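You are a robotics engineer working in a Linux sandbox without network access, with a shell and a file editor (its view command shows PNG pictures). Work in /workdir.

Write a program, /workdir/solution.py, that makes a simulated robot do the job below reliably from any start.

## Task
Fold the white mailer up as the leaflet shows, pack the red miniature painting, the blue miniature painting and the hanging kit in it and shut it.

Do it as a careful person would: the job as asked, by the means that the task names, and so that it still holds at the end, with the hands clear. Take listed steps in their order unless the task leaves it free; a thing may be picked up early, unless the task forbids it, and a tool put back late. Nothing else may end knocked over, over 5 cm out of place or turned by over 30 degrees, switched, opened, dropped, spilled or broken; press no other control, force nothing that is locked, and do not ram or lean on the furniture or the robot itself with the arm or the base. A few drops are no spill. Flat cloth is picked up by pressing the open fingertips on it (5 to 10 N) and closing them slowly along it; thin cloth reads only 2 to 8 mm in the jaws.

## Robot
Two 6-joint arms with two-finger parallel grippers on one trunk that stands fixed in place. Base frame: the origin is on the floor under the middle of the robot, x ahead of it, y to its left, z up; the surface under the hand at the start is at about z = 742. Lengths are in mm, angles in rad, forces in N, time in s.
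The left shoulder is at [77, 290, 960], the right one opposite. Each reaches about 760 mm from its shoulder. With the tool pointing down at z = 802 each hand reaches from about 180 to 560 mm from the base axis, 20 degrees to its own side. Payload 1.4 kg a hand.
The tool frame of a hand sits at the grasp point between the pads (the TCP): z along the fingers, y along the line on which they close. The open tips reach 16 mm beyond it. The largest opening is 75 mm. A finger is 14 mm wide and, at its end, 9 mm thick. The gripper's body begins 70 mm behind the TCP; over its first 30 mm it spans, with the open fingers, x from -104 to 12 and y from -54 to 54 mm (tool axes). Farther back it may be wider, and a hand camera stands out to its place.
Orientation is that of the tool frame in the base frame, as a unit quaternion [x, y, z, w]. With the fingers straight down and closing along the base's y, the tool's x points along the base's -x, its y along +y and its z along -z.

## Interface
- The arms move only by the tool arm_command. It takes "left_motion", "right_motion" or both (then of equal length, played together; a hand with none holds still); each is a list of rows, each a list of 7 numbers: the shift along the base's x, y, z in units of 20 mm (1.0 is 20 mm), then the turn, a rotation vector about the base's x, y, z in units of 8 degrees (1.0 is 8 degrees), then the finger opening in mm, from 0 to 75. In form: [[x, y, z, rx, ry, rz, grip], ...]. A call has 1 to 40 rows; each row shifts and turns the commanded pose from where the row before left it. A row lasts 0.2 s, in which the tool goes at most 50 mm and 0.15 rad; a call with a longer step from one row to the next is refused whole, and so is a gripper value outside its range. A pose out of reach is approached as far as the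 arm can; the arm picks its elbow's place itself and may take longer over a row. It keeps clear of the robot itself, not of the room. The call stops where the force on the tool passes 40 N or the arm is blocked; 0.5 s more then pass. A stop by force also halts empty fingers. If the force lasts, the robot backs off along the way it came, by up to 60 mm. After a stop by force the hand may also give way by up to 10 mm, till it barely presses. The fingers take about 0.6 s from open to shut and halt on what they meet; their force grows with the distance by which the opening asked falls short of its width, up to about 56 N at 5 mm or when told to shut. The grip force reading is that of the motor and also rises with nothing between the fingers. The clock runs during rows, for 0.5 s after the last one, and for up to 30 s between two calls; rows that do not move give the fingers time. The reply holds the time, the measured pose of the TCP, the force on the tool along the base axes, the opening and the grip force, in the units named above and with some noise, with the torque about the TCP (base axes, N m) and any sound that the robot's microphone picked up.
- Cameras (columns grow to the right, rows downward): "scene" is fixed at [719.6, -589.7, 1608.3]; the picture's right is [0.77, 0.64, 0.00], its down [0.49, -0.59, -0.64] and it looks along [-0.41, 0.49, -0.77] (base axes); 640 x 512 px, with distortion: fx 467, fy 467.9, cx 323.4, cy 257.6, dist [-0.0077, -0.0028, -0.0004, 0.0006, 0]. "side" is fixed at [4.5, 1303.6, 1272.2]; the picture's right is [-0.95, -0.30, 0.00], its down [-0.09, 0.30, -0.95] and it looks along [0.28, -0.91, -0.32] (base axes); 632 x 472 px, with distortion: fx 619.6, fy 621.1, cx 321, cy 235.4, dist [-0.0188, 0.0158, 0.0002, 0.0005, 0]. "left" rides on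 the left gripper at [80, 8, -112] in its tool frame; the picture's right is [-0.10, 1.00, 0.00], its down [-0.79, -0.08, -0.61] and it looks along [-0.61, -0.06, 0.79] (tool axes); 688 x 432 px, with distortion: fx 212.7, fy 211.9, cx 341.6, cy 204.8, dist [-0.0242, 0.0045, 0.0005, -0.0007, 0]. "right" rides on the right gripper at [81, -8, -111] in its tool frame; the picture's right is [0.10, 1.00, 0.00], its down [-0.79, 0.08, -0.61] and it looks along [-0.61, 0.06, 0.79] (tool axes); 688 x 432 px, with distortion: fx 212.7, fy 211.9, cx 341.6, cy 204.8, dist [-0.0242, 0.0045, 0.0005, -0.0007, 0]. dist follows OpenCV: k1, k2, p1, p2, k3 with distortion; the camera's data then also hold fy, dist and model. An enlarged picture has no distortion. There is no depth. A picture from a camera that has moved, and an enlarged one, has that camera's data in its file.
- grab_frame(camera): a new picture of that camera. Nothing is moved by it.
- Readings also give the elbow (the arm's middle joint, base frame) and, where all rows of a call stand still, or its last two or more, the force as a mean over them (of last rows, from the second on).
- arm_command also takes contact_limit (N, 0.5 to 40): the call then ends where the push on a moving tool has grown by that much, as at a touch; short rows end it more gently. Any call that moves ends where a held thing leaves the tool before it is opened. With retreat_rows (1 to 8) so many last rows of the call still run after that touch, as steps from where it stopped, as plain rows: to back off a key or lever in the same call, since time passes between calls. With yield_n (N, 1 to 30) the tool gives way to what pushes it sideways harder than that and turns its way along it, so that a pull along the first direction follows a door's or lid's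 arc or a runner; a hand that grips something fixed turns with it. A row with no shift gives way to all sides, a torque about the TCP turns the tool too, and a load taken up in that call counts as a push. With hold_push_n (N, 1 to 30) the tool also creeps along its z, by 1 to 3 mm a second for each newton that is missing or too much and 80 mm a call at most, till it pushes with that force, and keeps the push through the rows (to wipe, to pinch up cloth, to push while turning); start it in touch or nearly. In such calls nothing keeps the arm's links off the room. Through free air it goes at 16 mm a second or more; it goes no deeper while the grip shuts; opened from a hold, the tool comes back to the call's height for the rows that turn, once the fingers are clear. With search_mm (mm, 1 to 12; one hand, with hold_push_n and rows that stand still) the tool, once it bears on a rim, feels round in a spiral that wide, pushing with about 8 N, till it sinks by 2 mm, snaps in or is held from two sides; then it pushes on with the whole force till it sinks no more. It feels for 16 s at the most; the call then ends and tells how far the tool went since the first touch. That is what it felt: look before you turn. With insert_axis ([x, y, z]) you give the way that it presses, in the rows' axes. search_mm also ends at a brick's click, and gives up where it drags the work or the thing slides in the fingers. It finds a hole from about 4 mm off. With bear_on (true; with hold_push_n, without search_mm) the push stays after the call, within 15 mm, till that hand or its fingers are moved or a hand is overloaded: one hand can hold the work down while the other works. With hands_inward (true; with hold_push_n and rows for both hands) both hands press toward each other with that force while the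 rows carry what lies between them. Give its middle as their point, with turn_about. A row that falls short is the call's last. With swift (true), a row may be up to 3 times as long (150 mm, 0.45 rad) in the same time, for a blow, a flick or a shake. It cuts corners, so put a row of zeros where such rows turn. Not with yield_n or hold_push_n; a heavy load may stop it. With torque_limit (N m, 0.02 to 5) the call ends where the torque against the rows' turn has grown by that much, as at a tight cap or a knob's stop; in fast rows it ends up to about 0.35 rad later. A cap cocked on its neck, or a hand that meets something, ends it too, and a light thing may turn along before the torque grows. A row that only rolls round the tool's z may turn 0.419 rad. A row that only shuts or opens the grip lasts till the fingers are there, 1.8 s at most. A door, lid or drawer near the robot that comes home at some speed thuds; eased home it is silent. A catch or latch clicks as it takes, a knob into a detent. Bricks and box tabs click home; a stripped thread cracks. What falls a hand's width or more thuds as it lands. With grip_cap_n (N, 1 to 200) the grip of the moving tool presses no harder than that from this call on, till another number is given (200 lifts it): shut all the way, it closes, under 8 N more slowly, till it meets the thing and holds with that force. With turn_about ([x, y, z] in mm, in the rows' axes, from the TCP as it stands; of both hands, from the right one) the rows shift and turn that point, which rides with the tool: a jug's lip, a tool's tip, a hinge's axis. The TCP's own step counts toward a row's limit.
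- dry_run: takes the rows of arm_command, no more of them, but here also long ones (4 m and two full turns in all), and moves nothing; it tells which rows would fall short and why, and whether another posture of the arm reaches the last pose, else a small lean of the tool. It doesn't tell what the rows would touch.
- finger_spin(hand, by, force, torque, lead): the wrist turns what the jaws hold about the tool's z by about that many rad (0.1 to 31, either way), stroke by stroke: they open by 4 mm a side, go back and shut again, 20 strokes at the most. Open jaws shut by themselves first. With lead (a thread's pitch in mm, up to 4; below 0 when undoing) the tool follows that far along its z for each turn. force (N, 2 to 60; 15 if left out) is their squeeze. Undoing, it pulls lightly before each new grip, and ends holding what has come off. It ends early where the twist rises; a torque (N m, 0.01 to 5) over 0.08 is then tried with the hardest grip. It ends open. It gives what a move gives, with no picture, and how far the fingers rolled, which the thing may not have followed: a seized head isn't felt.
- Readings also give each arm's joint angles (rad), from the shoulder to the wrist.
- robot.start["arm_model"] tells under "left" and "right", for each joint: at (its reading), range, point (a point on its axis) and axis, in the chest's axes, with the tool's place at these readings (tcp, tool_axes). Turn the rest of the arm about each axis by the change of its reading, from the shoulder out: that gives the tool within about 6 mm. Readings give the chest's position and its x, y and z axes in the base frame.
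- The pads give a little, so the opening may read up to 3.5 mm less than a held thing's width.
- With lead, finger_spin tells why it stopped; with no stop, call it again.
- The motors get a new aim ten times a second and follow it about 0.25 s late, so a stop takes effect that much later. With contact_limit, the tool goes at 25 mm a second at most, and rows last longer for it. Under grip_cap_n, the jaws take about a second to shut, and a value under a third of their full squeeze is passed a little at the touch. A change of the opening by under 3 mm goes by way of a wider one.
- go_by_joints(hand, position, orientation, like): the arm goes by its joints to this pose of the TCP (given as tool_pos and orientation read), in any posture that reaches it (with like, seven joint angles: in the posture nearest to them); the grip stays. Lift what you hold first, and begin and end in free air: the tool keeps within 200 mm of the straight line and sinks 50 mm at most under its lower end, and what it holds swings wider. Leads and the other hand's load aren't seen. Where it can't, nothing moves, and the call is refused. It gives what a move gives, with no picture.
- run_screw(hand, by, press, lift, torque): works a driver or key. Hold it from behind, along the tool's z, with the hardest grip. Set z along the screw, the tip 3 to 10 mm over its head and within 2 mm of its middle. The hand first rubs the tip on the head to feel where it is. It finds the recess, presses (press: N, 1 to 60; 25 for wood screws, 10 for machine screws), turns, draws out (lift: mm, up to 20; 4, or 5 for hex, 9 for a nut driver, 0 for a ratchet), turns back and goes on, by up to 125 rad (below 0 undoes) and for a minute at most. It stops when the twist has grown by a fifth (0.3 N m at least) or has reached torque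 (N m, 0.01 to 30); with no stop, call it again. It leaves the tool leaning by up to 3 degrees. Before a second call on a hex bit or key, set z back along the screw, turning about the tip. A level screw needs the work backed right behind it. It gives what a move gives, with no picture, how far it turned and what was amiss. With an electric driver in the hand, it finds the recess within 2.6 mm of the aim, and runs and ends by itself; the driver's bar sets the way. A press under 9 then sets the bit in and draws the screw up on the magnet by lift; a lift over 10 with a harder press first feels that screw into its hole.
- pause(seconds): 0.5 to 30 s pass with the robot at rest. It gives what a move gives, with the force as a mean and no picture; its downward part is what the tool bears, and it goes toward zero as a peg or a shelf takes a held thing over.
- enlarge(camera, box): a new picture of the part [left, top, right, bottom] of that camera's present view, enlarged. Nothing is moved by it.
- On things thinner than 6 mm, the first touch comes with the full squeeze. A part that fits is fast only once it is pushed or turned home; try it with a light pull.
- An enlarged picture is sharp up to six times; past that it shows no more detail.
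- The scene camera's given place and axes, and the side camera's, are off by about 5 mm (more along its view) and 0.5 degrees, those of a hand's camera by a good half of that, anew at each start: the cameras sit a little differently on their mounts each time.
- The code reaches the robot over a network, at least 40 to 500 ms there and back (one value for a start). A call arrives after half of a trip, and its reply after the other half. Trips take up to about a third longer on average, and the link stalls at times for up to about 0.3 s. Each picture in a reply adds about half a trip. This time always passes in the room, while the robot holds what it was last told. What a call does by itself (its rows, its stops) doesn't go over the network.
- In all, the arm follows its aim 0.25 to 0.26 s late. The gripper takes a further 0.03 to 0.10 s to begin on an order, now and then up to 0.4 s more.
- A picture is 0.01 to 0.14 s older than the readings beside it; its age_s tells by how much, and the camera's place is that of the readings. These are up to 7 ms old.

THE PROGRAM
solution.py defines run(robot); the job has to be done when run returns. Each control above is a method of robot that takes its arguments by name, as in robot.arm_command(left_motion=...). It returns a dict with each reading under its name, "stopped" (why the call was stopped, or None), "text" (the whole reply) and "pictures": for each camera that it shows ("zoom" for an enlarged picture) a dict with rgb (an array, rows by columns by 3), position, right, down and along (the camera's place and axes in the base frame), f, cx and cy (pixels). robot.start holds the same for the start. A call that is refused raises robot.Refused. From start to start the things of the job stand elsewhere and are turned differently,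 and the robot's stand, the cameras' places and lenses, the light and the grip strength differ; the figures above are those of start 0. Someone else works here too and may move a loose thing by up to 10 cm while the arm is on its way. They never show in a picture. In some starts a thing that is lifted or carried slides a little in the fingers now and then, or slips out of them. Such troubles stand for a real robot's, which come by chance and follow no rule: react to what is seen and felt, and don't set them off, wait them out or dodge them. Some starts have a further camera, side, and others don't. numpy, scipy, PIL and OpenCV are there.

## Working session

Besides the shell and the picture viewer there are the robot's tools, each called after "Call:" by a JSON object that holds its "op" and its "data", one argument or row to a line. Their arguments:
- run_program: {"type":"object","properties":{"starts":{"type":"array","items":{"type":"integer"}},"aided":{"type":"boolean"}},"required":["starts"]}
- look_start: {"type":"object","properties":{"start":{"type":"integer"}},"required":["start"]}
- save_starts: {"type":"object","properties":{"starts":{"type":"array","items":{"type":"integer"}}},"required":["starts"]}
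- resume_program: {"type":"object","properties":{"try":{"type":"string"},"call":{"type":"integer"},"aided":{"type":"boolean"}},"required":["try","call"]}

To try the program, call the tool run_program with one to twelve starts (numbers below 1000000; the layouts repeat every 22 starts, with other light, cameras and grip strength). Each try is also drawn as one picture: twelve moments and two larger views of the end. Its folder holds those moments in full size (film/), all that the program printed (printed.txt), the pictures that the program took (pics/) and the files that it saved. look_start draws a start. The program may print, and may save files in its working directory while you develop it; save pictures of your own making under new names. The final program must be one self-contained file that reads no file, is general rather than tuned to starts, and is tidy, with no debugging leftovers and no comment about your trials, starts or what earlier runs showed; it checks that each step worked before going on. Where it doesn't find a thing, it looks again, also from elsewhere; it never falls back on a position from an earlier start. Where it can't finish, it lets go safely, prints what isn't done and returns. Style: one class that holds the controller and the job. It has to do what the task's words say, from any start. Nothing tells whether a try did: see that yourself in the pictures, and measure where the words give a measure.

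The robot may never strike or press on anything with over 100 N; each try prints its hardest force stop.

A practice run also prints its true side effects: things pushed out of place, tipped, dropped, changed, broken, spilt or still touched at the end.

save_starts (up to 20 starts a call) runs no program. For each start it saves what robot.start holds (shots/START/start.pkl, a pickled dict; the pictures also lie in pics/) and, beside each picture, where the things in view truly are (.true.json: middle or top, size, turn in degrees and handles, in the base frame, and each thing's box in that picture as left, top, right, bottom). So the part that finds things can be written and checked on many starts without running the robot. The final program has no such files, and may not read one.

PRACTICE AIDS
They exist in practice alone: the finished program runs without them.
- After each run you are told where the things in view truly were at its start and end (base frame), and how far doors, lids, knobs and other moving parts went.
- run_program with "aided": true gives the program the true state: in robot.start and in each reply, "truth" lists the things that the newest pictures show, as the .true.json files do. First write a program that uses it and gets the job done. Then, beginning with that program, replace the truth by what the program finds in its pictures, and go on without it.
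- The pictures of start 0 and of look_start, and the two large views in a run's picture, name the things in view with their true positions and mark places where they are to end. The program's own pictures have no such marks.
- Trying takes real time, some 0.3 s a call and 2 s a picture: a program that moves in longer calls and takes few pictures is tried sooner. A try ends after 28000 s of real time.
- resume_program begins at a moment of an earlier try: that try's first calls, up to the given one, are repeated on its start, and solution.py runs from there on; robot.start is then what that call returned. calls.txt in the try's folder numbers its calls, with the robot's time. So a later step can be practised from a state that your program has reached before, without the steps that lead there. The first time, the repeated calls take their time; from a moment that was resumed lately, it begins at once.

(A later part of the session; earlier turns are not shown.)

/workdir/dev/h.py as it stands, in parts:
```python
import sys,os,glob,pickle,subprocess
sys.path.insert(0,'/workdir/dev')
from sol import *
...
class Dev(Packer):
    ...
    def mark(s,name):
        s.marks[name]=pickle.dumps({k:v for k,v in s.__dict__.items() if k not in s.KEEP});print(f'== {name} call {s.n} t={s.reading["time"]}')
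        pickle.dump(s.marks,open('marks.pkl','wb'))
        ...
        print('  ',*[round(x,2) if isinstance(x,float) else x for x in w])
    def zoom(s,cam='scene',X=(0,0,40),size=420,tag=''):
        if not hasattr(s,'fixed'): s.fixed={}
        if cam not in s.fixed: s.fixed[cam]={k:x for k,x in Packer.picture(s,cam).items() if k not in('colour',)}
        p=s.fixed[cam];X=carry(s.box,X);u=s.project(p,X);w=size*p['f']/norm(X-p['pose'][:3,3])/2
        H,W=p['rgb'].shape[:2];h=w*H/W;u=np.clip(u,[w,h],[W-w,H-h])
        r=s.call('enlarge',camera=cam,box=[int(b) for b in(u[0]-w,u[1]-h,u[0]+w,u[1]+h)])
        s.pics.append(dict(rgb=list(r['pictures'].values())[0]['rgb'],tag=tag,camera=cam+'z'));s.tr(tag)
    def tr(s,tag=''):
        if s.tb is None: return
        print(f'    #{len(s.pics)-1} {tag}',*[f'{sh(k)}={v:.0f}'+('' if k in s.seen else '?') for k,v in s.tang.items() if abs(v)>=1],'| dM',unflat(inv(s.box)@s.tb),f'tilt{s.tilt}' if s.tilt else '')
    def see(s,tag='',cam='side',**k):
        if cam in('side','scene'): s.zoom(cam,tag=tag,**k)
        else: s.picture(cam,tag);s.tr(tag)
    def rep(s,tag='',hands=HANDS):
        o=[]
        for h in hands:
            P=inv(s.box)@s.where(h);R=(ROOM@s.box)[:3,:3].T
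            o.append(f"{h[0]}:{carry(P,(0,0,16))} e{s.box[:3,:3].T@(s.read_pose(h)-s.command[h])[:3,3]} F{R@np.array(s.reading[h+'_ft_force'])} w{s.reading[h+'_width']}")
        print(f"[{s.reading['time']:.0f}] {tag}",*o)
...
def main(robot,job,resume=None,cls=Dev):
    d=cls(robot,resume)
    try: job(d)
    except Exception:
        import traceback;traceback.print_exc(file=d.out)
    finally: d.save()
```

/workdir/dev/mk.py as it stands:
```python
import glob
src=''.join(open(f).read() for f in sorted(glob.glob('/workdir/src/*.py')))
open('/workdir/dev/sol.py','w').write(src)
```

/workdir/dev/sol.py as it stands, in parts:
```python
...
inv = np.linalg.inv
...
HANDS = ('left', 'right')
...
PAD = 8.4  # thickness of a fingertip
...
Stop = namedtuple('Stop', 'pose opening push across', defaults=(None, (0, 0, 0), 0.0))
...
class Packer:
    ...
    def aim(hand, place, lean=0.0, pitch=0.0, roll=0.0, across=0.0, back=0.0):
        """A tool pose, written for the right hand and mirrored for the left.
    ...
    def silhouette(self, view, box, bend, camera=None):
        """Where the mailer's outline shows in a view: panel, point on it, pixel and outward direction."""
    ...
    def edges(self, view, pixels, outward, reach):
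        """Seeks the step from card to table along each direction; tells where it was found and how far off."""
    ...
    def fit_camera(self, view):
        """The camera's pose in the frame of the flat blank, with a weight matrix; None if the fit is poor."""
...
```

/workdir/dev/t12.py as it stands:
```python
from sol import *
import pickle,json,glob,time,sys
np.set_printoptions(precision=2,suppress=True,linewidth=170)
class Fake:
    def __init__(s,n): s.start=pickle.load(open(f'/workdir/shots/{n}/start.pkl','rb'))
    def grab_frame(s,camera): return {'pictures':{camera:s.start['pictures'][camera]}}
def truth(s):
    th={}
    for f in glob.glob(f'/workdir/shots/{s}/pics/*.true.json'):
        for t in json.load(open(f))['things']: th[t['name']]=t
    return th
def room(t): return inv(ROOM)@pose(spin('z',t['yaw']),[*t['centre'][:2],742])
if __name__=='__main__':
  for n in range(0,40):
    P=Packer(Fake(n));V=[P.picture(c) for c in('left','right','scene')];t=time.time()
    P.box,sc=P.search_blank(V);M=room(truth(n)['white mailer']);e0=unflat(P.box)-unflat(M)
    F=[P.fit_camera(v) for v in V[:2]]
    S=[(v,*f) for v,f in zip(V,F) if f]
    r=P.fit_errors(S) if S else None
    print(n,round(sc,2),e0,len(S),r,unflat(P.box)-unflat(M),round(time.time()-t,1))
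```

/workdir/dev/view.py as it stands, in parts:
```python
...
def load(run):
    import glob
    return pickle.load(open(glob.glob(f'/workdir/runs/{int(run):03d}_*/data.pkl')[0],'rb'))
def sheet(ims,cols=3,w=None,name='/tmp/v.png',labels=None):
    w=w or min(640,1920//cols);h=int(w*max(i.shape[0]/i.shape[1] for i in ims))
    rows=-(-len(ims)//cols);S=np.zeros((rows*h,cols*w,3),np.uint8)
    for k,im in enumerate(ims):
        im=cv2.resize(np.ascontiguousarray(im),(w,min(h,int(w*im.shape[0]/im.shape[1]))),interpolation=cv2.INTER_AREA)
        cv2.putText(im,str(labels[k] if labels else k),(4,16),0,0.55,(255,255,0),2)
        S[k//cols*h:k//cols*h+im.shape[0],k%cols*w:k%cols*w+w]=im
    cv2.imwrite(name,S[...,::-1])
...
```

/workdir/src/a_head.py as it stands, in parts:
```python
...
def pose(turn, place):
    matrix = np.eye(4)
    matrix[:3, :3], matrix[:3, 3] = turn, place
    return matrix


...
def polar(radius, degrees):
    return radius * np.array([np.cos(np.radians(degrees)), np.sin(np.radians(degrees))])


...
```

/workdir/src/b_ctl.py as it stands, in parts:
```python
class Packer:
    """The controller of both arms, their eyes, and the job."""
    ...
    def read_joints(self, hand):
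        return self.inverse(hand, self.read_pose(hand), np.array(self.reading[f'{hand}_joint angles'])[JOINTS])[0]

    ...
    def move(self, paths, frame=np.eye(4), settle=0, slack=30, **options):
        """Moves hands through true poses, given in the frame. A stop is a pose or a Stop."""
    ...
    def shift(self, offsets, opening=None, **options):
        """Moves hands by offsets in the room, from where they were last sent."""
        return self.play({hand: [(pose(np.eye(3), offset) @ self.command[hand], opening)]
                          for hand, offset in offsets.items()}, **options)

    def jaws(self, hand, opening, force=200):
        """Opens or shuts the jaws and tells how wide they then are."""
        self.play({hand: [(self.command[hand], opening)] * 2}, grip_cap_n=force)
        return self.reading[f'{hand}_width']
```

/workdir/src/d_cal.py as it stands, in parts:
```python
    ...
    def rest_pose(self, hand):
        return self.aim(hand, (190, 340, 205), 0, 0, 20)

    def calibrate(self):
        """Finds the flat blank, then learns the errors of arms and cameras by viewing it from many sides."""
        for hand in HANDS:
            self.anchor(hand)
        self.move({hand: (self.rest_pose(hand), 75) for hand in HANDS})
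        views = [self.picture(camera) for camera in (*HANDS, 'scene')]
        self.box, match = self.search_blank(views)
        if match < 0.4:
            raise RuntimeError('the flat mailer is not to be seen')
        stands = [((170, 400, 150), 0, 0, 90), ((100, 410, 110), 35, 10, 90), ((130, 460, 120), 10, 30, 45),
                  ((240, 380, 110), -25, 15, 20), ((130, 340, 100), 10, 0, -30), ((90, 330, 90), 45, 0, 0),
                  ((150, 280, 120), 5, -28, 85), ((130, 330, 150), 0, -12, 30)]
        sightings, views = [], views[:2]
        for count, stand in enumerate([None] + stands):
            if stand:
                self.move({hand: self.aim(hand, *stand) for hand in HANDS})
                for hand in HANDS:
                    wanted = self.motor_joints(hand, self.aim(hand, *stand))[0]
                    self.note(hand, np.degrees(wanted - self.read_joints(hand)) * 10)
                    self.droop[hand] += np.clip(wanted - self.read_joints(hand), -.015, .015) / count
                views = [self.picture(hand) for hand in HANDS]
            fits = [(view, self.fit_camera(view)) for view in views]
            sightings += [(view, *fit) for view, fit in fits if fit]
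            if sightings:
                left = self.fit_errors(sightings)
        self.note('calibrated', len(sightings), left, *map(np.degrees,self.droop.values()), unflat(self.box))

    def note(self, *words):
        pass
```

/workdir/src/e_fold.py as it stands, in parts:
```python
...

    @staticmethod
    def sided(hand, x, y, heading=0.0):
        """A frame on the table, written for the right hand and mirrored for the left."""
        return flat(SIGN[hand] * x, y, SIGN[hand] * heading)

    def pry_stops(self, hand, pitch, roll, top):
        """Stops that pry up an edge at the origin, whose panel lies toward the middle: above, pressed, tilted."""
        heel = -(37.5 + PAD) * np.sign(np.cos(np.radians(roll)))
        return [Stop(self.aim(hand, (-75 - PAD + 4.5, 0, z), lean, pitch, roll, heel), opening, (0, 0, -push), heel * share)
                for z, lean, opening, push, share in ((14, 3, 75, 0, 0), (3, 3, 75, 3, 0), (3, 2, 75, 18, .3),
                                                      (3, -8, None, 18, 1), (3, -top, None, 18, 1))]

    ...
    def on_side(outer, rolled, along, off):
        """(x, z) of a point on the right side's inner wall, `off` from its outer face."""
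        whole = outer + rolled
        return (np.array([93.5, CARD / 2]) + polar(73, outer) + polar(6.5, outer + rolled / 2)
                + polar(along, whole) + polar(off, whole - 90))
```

View /tmp/v.png

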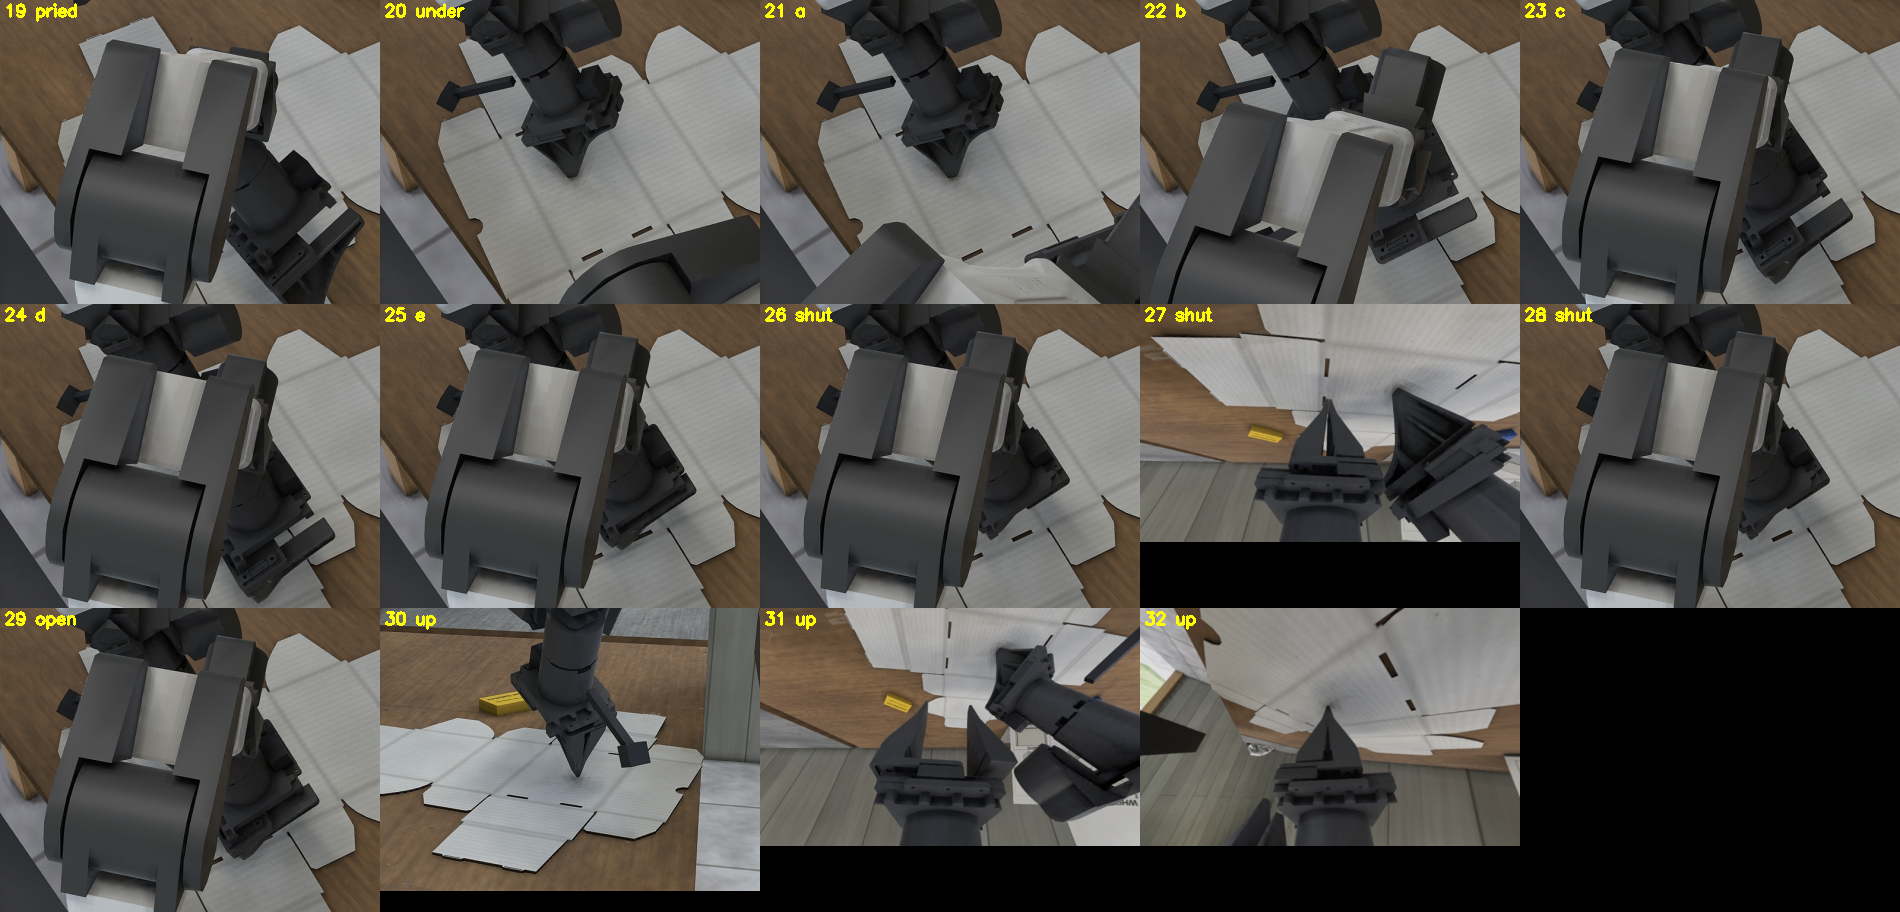

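```bash
cd /workdir/src; python3 - <<'E'
s=open('e_fold.py').read()
a=s.index('    def pry_stops(');b=s.index('    @staticmethod\n    def on_side')
s=s[:a]+'''    def press(self, hand, goal, frame, push, opening=None, across=0.0):
        """Comes down on a pose from just above it, then builds up a downward push without sliding."""
        self.move({hand: (pose(np.eye(3), (0, 0, 12)) @ goal, opening)}, frame, settle=2)
        self.move({hand: [pose(np.eye(3), (0, 0, -6)) @ goal] * 3}, frame, step=7)
        self.move({hand: Stop(goal, None, (0, 0, -push), across)}, frame, step=8)

    def pry_pose(self, hand, lean, pitch, roll):
        """A pose with the open jaws across an edge at the origin, whose panel lies toward the middle."""
        heel = -(37.5 + PAD) * np.sign(np.cos(np.radians(roll)))
        return self.aim(hand, (-75 - PAD + 4.5, 0, 2), lean, pitch, roll, heel), heel

    def pry(self, hand, frame, pitch=0.0, roll=0.0, top=36):
        """Lifts a flat panel by its edge: one finger stands on the card, the other pinches the edge and rises."""
        (level, heel), (started, _), (tilted, _) = (self.pry_pose(hand, lean, pitch, roll) for lean in (2, -8, -top))
        self.press(hand, level, frame, 17, 75, heel * .3)
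        self.note('pressed', hand)
        self.jaws(hand, 50, 10)
        self.note('pinched', hand)
        self.move({hand: Stop(started, None, (0, 0, -17), heel)}, frame, turn=0.03)
        self.move({hand: Stop(tilted, None, (0, 0, -17), heel)}, frame, turn=0.05)
        self.note('tilted', hand)
        self.jaws(hand, 75)
        self.move({hand: [tilted, pose(np.eye(3), (0, 0, 35)) @ tilted]}, frame, step=15)

    def hold(self, hand, place, lean=0.0, pitch=0.0, roll=0.0, push=10):
        """Presses shut fingertips on the mailer's floor."""
        self.press(hand, self.aim(hand, (*place, 4), lean, pitch, roll, PAD * np.sign(lean)), self.box, push, 0)

'''+s[b:]
open('e_fold.py','w').write(s)
s=open('d_cal.py').read()
s=s.replace("                    self.note(hand, np.degrees(wanted - self.read_joints(hand)) * 10)\n","")
open('d_cal.py','w').write(s)
E
cd ../dev; python3 mk.py; cat > /workdir/solution.py <<'E'
import sys; sys.path.insert(0,'/workdir/dev')
from h import *
def run(robot): main(robot,job)
def job(d):
    d.calibrate();d.tr();d.mark('cal')
    h='right';A=d.aim;p=15
    d.move({'left':d.rest_pose('left')})
    d.move({h:A(h,(205,0,90),3,p)},d.box)
    d.pry(h,d.box@d.sided(h,244,0),p,top=38);d.see('pried');d.mark('pried')
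    d.hold('left',(10,0),30,15,40);d.rep('hold')
    def at(o,u,r,off,lean,w,f=0,ax=0,fin=-1):
        x,z=d.on_side(o,u,r,off);n=polar(f,o+u+90)-polar(ax,o+u);return Stop(A(h,(x,0,z),lean,p,0,fin*(w/2+PAD/2*(fin<0))),w,(n[0],0,n[1]),fin*w/2)
    d.move({h:[(A(h,(270,0,40),20,p,0,37.5),75),A(h,(256,0,7),30,p,0,37.5)]},d.box,settle=2);d.rep('start',[h])
    d.move({h:Stop(A(h,(236,0,8),30,p,0,37.5),75,(-1.5,0,0),37.5)},d.box,step=8);d.rep('under',[h]);d.see('under')
    d.move({h:[at(0,30,63,4,30,75,1,1.5,1),at(10,45,62,3,30,75,1,1,1),at(30,55,58,2,25,75,1.5,.5,1),at(55,60,55,2,20,75,2,0,1)]},d.box,step=12);d.rep('a',[h]);d.see('a');d.mark('a')
    d.move({h:[at(30,25,62,6,20,75,fin=1),at(30,25,100,25,20,75,fin=1)]},d.box,step=20);d.see('free')
    d.move({h:[at(30,25,100,40,20,75),at(30,25,52,20,25,75)]},d.box,step=20);d.see('ready');d.mark('ready')
    d.move({h:[at(50,45,52,6,25,75,1.5),at(70,60,52,6,25,75,2),at(90,80,52,5,20,75,2)]},d.box,step=12);d.rep('b',[h]);d.see('b');d.mark('b')
    d.move({h:[at(92,110,52,5,10,75,2.5),at(92,140,52,5,0,75,3)]},d.box,step=12);d.rep('c',[h]);d.see('c');d.mark('c')
    d.move({h:[at(92,160,52,5,0,70,3)]},d.box,step=12);d.rep('d',[h]);d.see('d')
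    d.move({h:(A(h,(90,0,24),0,p),30)},d.box,step=8);d.rep('e',[h]);d.see('e');d.mark('e')
    d.jaws(h,0,15);d.rep('shut',[h]);d.see('shut');d.see('shut',h)
    d.jaws(h,0,60);d.rep('shut',[h]);d.see('shut')
    d.jaws(h,50);d.see('open');d.shift({h:(0,0,120)});d.see('up','scene');d.see('up',h);d.see('up','left')
E
python3 - <<'E'
s=open('/workdir/dev/h.py').read()
s=s.replace("X=(0,0,40),size=420","X=(40,0,50),size=400")
open('/workdir/dev/h.py','w').write(s)
E
```

```text
(no output)
```

Call:
{"op": "run_program", "data": {
  "starts": [18],
  "aided": true
}}

```text
start 18: the program ran to its end; ended at 104 s after 80 calls; force stops 0; side effects: art mailer is still touched; art mailer right inner is still touched; picture: runs/032_start18/film.png
truly, at the start (base frame, mm): white mailer middle [413.0, 9.0, 744.0], turned -85.0 degrees; red miniature painting middle [258.0, 377.0, 750.0], turned 145.0 degrees; white mailer inside top [417.0, 9.0, 745.0], turned -85.0 degrees; blue miniature painting middle [290.0, 258.0, 750.0], turned 162.0 degrees; hanging kit middle [423.0, -422.0, 750.0], turned -80.0 degrees; white mailer right front ear middle [333.0, -114.0, 744.0], turned to 0.4 degrees (shut 90.0, open 0.0); white mailer left inner wall middle [394.0, 217.0, 744.0], turned to 0.0 degrees (shut 90.0, open 0.0); white mailer left wall top middle [398.0, 178.0, 744.0], turned to -0.0 degrees (shut 90.0, open 0.0); white mailer front wall middle [321.0, 1.0, 744.0], turned to 0.2 degrees (shut 90.0, open 0.0); white mailer left outer wall middle [402.0, 139.0, 744.0], turned to 0.0 degrees (shut 90.0, open 0.0); white mailer right outer wall middle [425.0, -120.0, 744.0], turned to -0.0 degrees (shut 90.0, open 0.0); white mailer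 left front ear middle [312.0, 115.0, 744.0], turned to 0.3 degrees (shut 90.0, open 0.0); white mailer right wall top middle [429.0, -160.0, 744.0], turned to 0.0 degrees (shut 90.0, open 0.0); white mailer right inner wall middle [433.0, -199.0, 744.0], turned to 0.1 degrees (shut 90.0, open 0.0); white mailer left back ear middle [494.0, 132.0, 744.0], turned to 0.5 degrees (shut 90.0, open 0.0); white mailer right back ear middle [515.0, -97.0, 744.0], turned to 0.3 degrees (shut 90.0, open 0.0)
truly, at the end (base frame, mm): white mailer middle [414.0, 8.0, 743.0], turned -85.0 degrees; red miniature painting middle [258.0, 377.0, 750.0], turned 145.0 degrees; white mailer inside top [418.0, 8.0, 745.0], turned -85.0 degrees; blue miniature painting middle [290.0, 258.0, 750.0], turned 162.0 degrees; hanging kit middle [423.0, -422.0, 750.0], turned -80.0 degrees; white mailer right inner wall middle [420.0, -57.0, 856.0], turned to 1.5 degrees (shut 90.0, open 0.0); white mailer right wall top middle [421.0, -68.0, 818.0], turned to 1.3 degrees (shut 90.0, open 0.0); white mailer front wall middle [322.0, -1.0, 744.0], turned to 0.2 degrees (shut 90.0, open 0.0); white mailer right outer wall middle [422.0, -77.0, 779.0], turned to 102.9 degrees (shut 90.0, open 0.0); white mailer back wall middle [507.0, 17.0, 744.0], turned to 0.2 degrees (shut 90.0, open 0.0); white mailer left outer wall middle [402.0, 137.0, 744.0], turned to 0.0 degrees (shut 90.0, open 0.0); white mailer left front ear middle [312.0, 114.0, 744.0], turned to 0.3 degrees (shut 90.0, open 0.0); white mailer left back ear middle [494.0, 131.0, 744.0], turned to 0.5 degrees (shut 90.0, open 0.0); white mailer right front ear middle [333.0, -115.0, 744.0], turned to 0.3 degrees (shut 90.0, open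 0.0); white mailer left wall top middle [398.0, 177.0, 744.0], turned to -0.0 degrees (shut 90.0, open 0.0); white mailer right back ear middle [516.0, -98.0, 744.0], turned to 0.3 degrees (shut 90.0, open 0.0)
truly, parts that move: white mailer right front ear turns from 90 (shut) to 0 (open) degrees: 0.4 at the start, 0.3 to 0.4 on the way, 0.3 at the end; white mailer left inner wall turns from 90 (shut) to 0 (open) degrees: 0 at the start, 0 to 0 on the way, 0 at the end; white mailer left wall top turns from 90 (shut) to 0 (open) degrees: -0 at the start, -0 to -0 on the way, -0 at the end; white mailer front wall turns from 90 (shut) to 0 (open) degrees: 0.2 at the start, 0.2 to 0.2 on the way, 0.2 at the end; white mailer left outer wall turns from 90 (shut) to 0 (open) degrees: 0 at the start, 0 to 0 on the way, 0 at the end; white mailer right outer wall turns from 90 (shut) to 0 (open) degrees: -0 at the start, -0.1 to 131.4 on the way, 102.9 at the end; white mailer left front ear turns from 90 (shut) to 0 (open) degrees: 0.3 at the start, 0.3 to 0.3 on the way, 0.3 at the end; white mailer right wall top turns from 90 (shut) to 0 (open) degrees: 0 at the start, -12 to 8.1 on the way, 1.3 at the end
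```

```bash
cd /workdir; ./v 19: 6 320
```

```text
/workdir/runs/032_start18
   calibrated 12 [ 3.4  4.3  5.6  4.9  3.5  8.2  3.4  8.   6.8 10.5  5.   8.9] [ 0.  -0.1 -0.   0.1  0.   0.1] [-0.1 -0.1 -0.2  0.4 -0.  -0.1] [-21.5 410.1   7.2]
    #18  lw=-1? | dM [12.8  1.3 -2.2] 
== cal call 30 t=36.2
[49] pressed r:[212.2  -2.5  -1.7] e[-11.2  44.4  32.2] F[ 0.9 -1.9 17.1] w75.0
[55] pinched r:[212.5  -2.2  -1.6] e[-10.9  44.7  32.3] F[-1.3 -1.5 16.8] w69.6
[59] tilted r:[199.9  -1.4  21.2] e[ 8.6 22.7 38.8] F[ 3.  -0.9 14.4] w66.6
    #19 pried ri=10 lw=-1? | dM [13.9  2.2 -2.2] 
== pried call 44 t=62.3
[71] hold l:[-4.8 -6.5  4.8] e[38.9 32.8 40.7] F[-0.9 -0.4  9.2] w0.0 r:[203.3   1.8  66.2] e[ 1.7  0.9 -3.6] F[ 0.3  0.1 -0.9] w75.2
[76] start r:[223.4  -0.5  23.2] e[ 0.7  0.3 -5.1] F[ 0.6  1.7 -0.9] w75.2
[77] under r:[204.2  -2.1  24.8] e[ 7.2 -0.5 -6.2] F[3.4 3.6 0. ] w75.2
    #20 under rt=2 ri=14 lw=-1? | dM [13.9  2.2 -2.2] 
[81] a r:[ 74.7  -1.4 132.2] e[3.6 1.1 0.9] F[ 2.7 -2.5  0.3] w75.2
    #21 a ro=73 rt=8 ri=21 lw=-1? | dM [13.9  2.2 -2.2] 
== a call 56 t=81.3
    #22 free ro=33 rt=1 ri=12 lw=-1? | dM [13.9  2.2 -2.2] 
    #23 ready ro=33 rt=1 ri=12 lw=-1? | dM [13.9  2.2 -2.2] 
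== ready call 60 t=86.3
[91] b r:[82.1 -1.  81.6] e[1.  2.7 9.6] F[ 5.1 -8.4  5.4] w75.1
    #24 b ro=125 rt=-6 ri=-10 lw=-1? | dM [13.9  2.2 -2.2] 
== b call 62 t=90.6
[92] c r:[102.    1.4  46.4] e[-7.1  9.2 15.2] F[ 1.7 -1.7  3.3] w75.1
    #25 c ro=131 rt=-12 ri=-17 lw=-1? | dM [13.9  2.2 -2.2] 
== c call 64 t=92.5
[94] d r:[116.9   3.7  34.4] e[-6.7 10.3 13.8] F[-0.4 -0.5  5.4] w69.9
    #26 d ro=125 rt=-7 ri=-10 lw=-1? | dM [13.9  2.2 -2.2] 
[96] e r:[105.1  -4.   21.3] e[15.7 -4.5 -2. ] F[ 5.4 -3.9  2.9] w29.7
    #27 e ro=119 rt=-1 ri=-2 lw=-1? | dM [13.9  2.2 -2.2] 
== e call 68 t=95.7
[98] shut r:[94.  -1.5 22.2] e[ 5.2 -1.9 -1.2] F[ 1.1 -1.4  0.7] w0.1
    #28 shut ro=116 rt=1 ri=1 lw=-1? | dM [13.9  2.2 -2.2] 
    #29 shut ro=116 rt=1 ri=1 lw=-1? | dM [13.9  2.2 -2.2] 
[100] shut r:[93.9 -1.5 22.2] e[ 5.1 -1.9 -1.2] F[ 1.1 -0.5  0. ] w0.1
    #30 shut ro=116 rt=1 ri=1 lw=-1? | dM [13.9  2.2 -2.2] 
    #31 open ro=128 rt=-9 ri=-12 lw=-1? | dM [13.9  2.2 -2.2] 
    #32 up ro=103 rt=1 ri=2 lw=-1? | dM [13.9  2.2 -2.2] 
    #33 up ro=103 rt=1 ri=2 lw=-1? | dM [13.9  2.2 -2.2] 
    #34 up ro=103 rt=1 ri=2 lw=-1? | dM [13.9  2.2 -2.2] 
```

View /tmp/v.png

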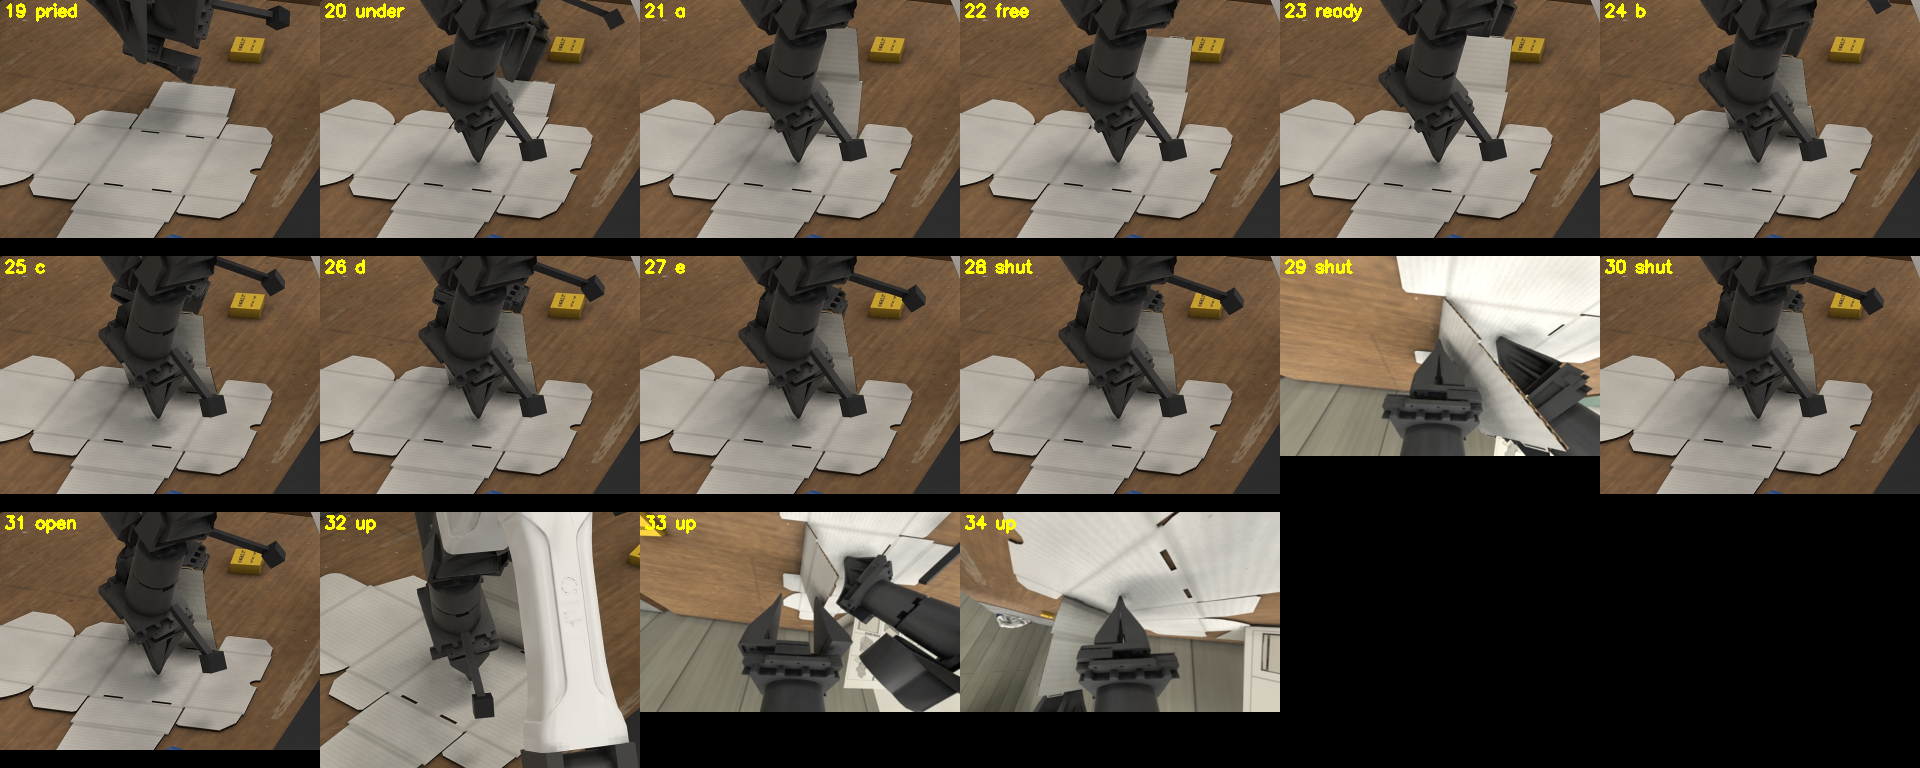

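```bash
cd /workdir/dev; cat > t14.py <<'E'
from t12 import *
from view import sheet,load
D=load(sys.argv[1]);P=Packer(Fake(int(sys.argv[2])));ims=[];lab=[]
for v in D['pics'][:19]:
    if v['camera'] not in HANDS:continue
    v['colour']=v['rgb'].astype(np.float32);P.box=v['box'] if v['box'] is not None else D['pics'][3]['box'];f=P.fit_camera(v);im=v['rgb'].copy()
    cam=f[0] if f else inv(P.box)@v['pose']
    _,pts,pix,out=P.silhouette(v,np.eye(4),P.bend,cam);ok,off=P.edges(v,pix,out,3)
    for p,o,k in zip(pix,off,ok): cv2.circle(im,tuple(int(x) for x in p),2,(0,0,255) if not k else (0,255,0) if abs(o)<.6 else (255,0,0),-1)
    ims.append(im);lab.append(f'{f is not None} {ok.sum()} {np.median(np.abs(off[ok])):.2f} {np.median(off[ok]):.2f}')
sheet(ims[:12],4,480,labels=lab);print(lab)
E
python3 t14.py 32 18
```

```text
['True 311 0.29 -0.03', 'False 95 1.35 -0.94', 'True 313 0.25 0.02', 'True 287 0.33 -0.01', 'False 167 1.25 -0.98', 'False 269 1.02 -0.95', 'False 144 1.50 0.51', 'True 245 0.37 -0.00', 'True 246 0.37 -0.05', 'False 130 1.29 1.02', 'False 292 1.29 0.23', 'True 234 0.39 -0.06', 'True 284 0.41 -0.04', 'True 269 0.41 -0.02', 'True 174 0.12 -0.02', 'True 181 0.24 -0.10', 'True 206 0.07 -0.00', 'True 201 0.12 -0.02']
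```

View /tmp/v.png

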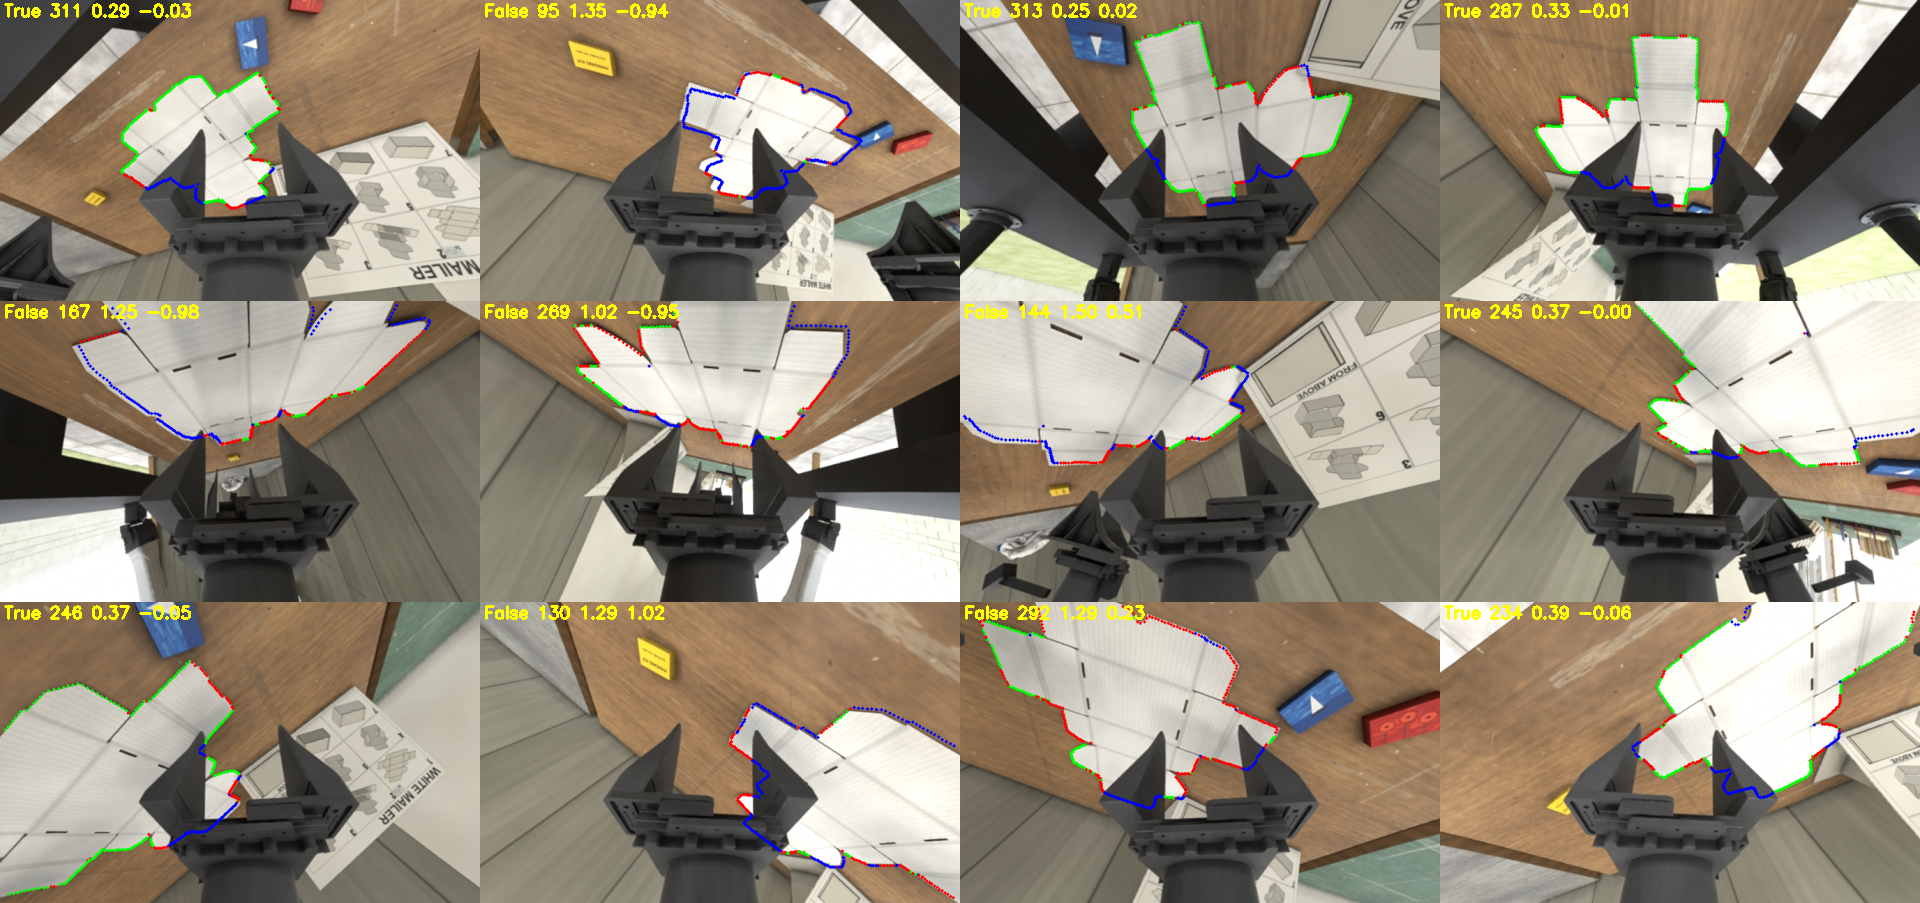

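```bash
cd /workdir; ls; ls dev src; wc -l src/*.py dev/*.py; cat src/a_head.py
```

```text
dev
pics
runs
shots
solution.py
src
start0
summ.py
v
dev:
__pycache__
cal33.pkl
cal37.pkl
card.py
col.py
dry.pkl
geo.py
h.py
lib.py
mk.py
outl.py
pl.py
rect.py
rig.py
sol.py
t1.py
t10.py
t11.py
t12.py
t13.py
t14.py
t2.py
t3.py
t4.py
t5.py
t6.py
t7.py
t8.py
t9.py
view.py

src:
a_head.py
b_ctl.py
c_eye.py
d_cal.py
e_fold.py
   117 src/a_head.py
   234 src/b_ctl.py
   167 src/c_eye.py
    34 src/d_cal.py
    42 src/e_fold.py
    65 dev/card.py
    46 dev/col.py
    43 dev/geo.py
    69 dev/h.py
    93 dev/lib.py
     3 dev/mk.py
    13 dev/outl.py
    41 dev/pl.py
    18 dev/rect.py
    94 dev/rig.py
   594 dev/sol.py
     8 dev/t1.py
    14 dev/t10.py
     9 dev/t11.py
    20 dev/t12.py
    33 dev/t13.py
    11 dev/t14.py
    13 dev/t2.py
    27 dev/t3.py
    14 dev/t4.py
    17 dev/t5.py
    28 dev/t6.py
    19 dev/t7.py
    14 dev/t8.py
    17 dev/t9.py
    22 dev/view.py
  1939 total
"""Folds the white mailer, packs the two paintings and the hanging kit into it and shuts it.

Room frame: x to the robot's right, y ahead of it, z up from the table (mm, degrees).
Mailer frame: origin under the middle of its floor, x to its right wall, y to its back wall.
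"""
import itertools
import re
from collections import namedtuple

import cv2
import numpy as np
from scipy.ndimage import map_coordinates
from scipy.signal import fftconvolve
from scipy.spatial.distance import cdist
from scipy.spatial.transform import Rotation


def rot(vector):
    return cv2.Rodrigues(np.array(vector, float))[0]


def unrot(matrix):
    return Rotation.from_matrix(matrix[:3, :3]).as_rotvec()


def spin(axis, degrees):
    return rot(np.eye(3)['xyz'.index(axis)] * np.radians(degrees))


def pose(turn, place):
    matrix = np.eye(4)
    matrix[:3, :3], matrix[:3, 3] = turn, place
    return matrix


def flat(x, y, heading=0.0):
    """A pose on the table."""
    return pose(spin('z', heading), (x, y, 0))


def unflat(matrix):
    return np.array([matrix[0, 3], matrix[1, 3], np.degrees(np.arctan2(matrix[1, 0], matrix[0, 0]))])


def carry(matrix, points):
    return np.asarray(points, float) @ matrix[:3, :3].T + matrix[:3, 3]


def polar(radius, degrees):
    return radius * np.array([np.cos(np.radians(degrees)), np.sin(np.radians(degrees))])


def wrap(degrees, period=360):
    return (degrees + period / 2) % period - period / 2


def refine(misses, guess, rounds, soft):
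    """Least squares that heeds misses beyond `soft` less and less. Gives the fit, its misses and its weight matrix."""
    guess = np.array(guess, float)
    for _ in range(rounds):
        now = misses(guess)
        heed = 1 / np.sqrt(1 + (now / soft) ** 2)
        slopes = np.array([(misses(guess + 0.01 * unit) - now) * 100 * heed for unit in np.eye(len(guess))])
        weight = slopes @ slopes.T + 1e-6 * np.eye(len(guess))
        guess -= np.linalg.solve(weight, slopes @ (now * heed))
    return guess, misses(guess), weight


def mirrored(half):
    return half + [(-x, y) for x, y in half[::-1] if x]


inv = np.linalg.inv
norm = np.linalg.norm

HANDS = ('left', 'right')
SIGN = {'left': -1, 'right': 1}
OTHER = {'left': 'right', 'right': 'left'}
ROOM = pose(spin('z', -90), (0, 0, 742))  # the room frame in the robot's base frame
JOINTS = [0, 1, 3, 4, 5, 6]
SPRINGS = np.array([80, 80, 80, 10, 10, 10])  # stiffness of the joints, N m per rad
FRICTION = np.radians([.15, .35, .22, .25, .23, .2])  # the lag that their friction causes
DOWN = np.array([[0., -1, 0], [-1, 0, 0], [0, 0, -1]])  # fingers down, camera toward the robot
TIP = 16.0  # from the TCP to the fingertips
PAD = 8.4  # thickness of a fingertip
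CARD = 2.8

# The blank, panel by panel: parent, a point of the crease, its axis, outline when flat.
PANELS = {
    'floor': (None, (0, 0), (1, 0), mirrored([(93.5, -56.5), (93.5, 56.5)])),
    'front': ('floor', (0, -56.5), (-1, 0), mirrored(
        [(0, -118.6), (5.4, -120), (9.6, -124), (11.1, -129.6), (90.3, -129.6), (90.3, -56.5)])),
    'back': ('floor', (0, 56.5), (1, 0), mirrored([(90.3, 56.5), (90.3, 130.2)])),
    'lid': ('back', (0, 130), (1, 0), mirrored([(82.6, 130), (82.6, 240.5)])),
    'flap': ('lid', (0, 240.5), (1, 0), mirrored(
        [(77.3, 240.5), (77.3, 286.3), (76, 293), (71.3, 300.7), (64, 305.6), (55, 307.3)]))}
SIDE_PANELS = {
    'front ear': ('front', 90, [(90, -127.5), (117.5, -125.8), (142.2, -111.8), (142.2, -64.2), (138.3, -60.3),
                                (90, -60.3)]),
    'back ear': ('back', 90, [(90, 60.3), (138.3, 60.3), (142.2, 64.2), (142.2, 111.8), (117.5, 125.8), (90, 127.5)]),
    'outer': ('floor', 93.5, [(93.5, -58), (166.5, -58), (166.5, 58), (93.5, 58)]),
    'top': ('outer', 166.5, [(166.5, -53.7), (173, -53.7), (173, 53.7), (166.5, 53.7)]),
    'inner': ('top', 173, [(173, -53.5), (244, -50.7), (244, -41), (247, -38.5), (247, -21), (244, -18.5),
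                           (244, 18.5), (247, 21), (247, 38.5), (244, 41), (244, 50.7), (173, 53.5)]),
    'wing': ('lid', 82.6, [(82.6, 132.8), (92.7, 134.3), (105, 139), (113, 144), (121, 150.6), (135, 164.8),
                           (146, 179.6), (145.8, 210.8), (82.6, 233.6)])}
PANELS.update({
    f'{hand} {name}': (f'{hand} {parent}' if parent in SIDE_PANELS else parent, (SIGN[hand] * crease, 0),
                       (0, -SIGN[hand]), [(SIGN[hand] * x, y) for x, y in outline][::SIGN[hand]])
    for hand in HANDS for name, (parent, crease, outline) in SIDE_PANELS.items()})

# A stop on a hand's way: pose, opening, the force to push with, and where across the jaws that force acts.
Stop = namedtuple('Stop', 'pose opening push across', defaults=(None, (0, 0, 0), 0.0))

GOODS = {'red miniature painting': (75, 52, 16), 'blue miniature painting': (75, 52, 16), 'hanging kit': (70, 44, 16)}
```

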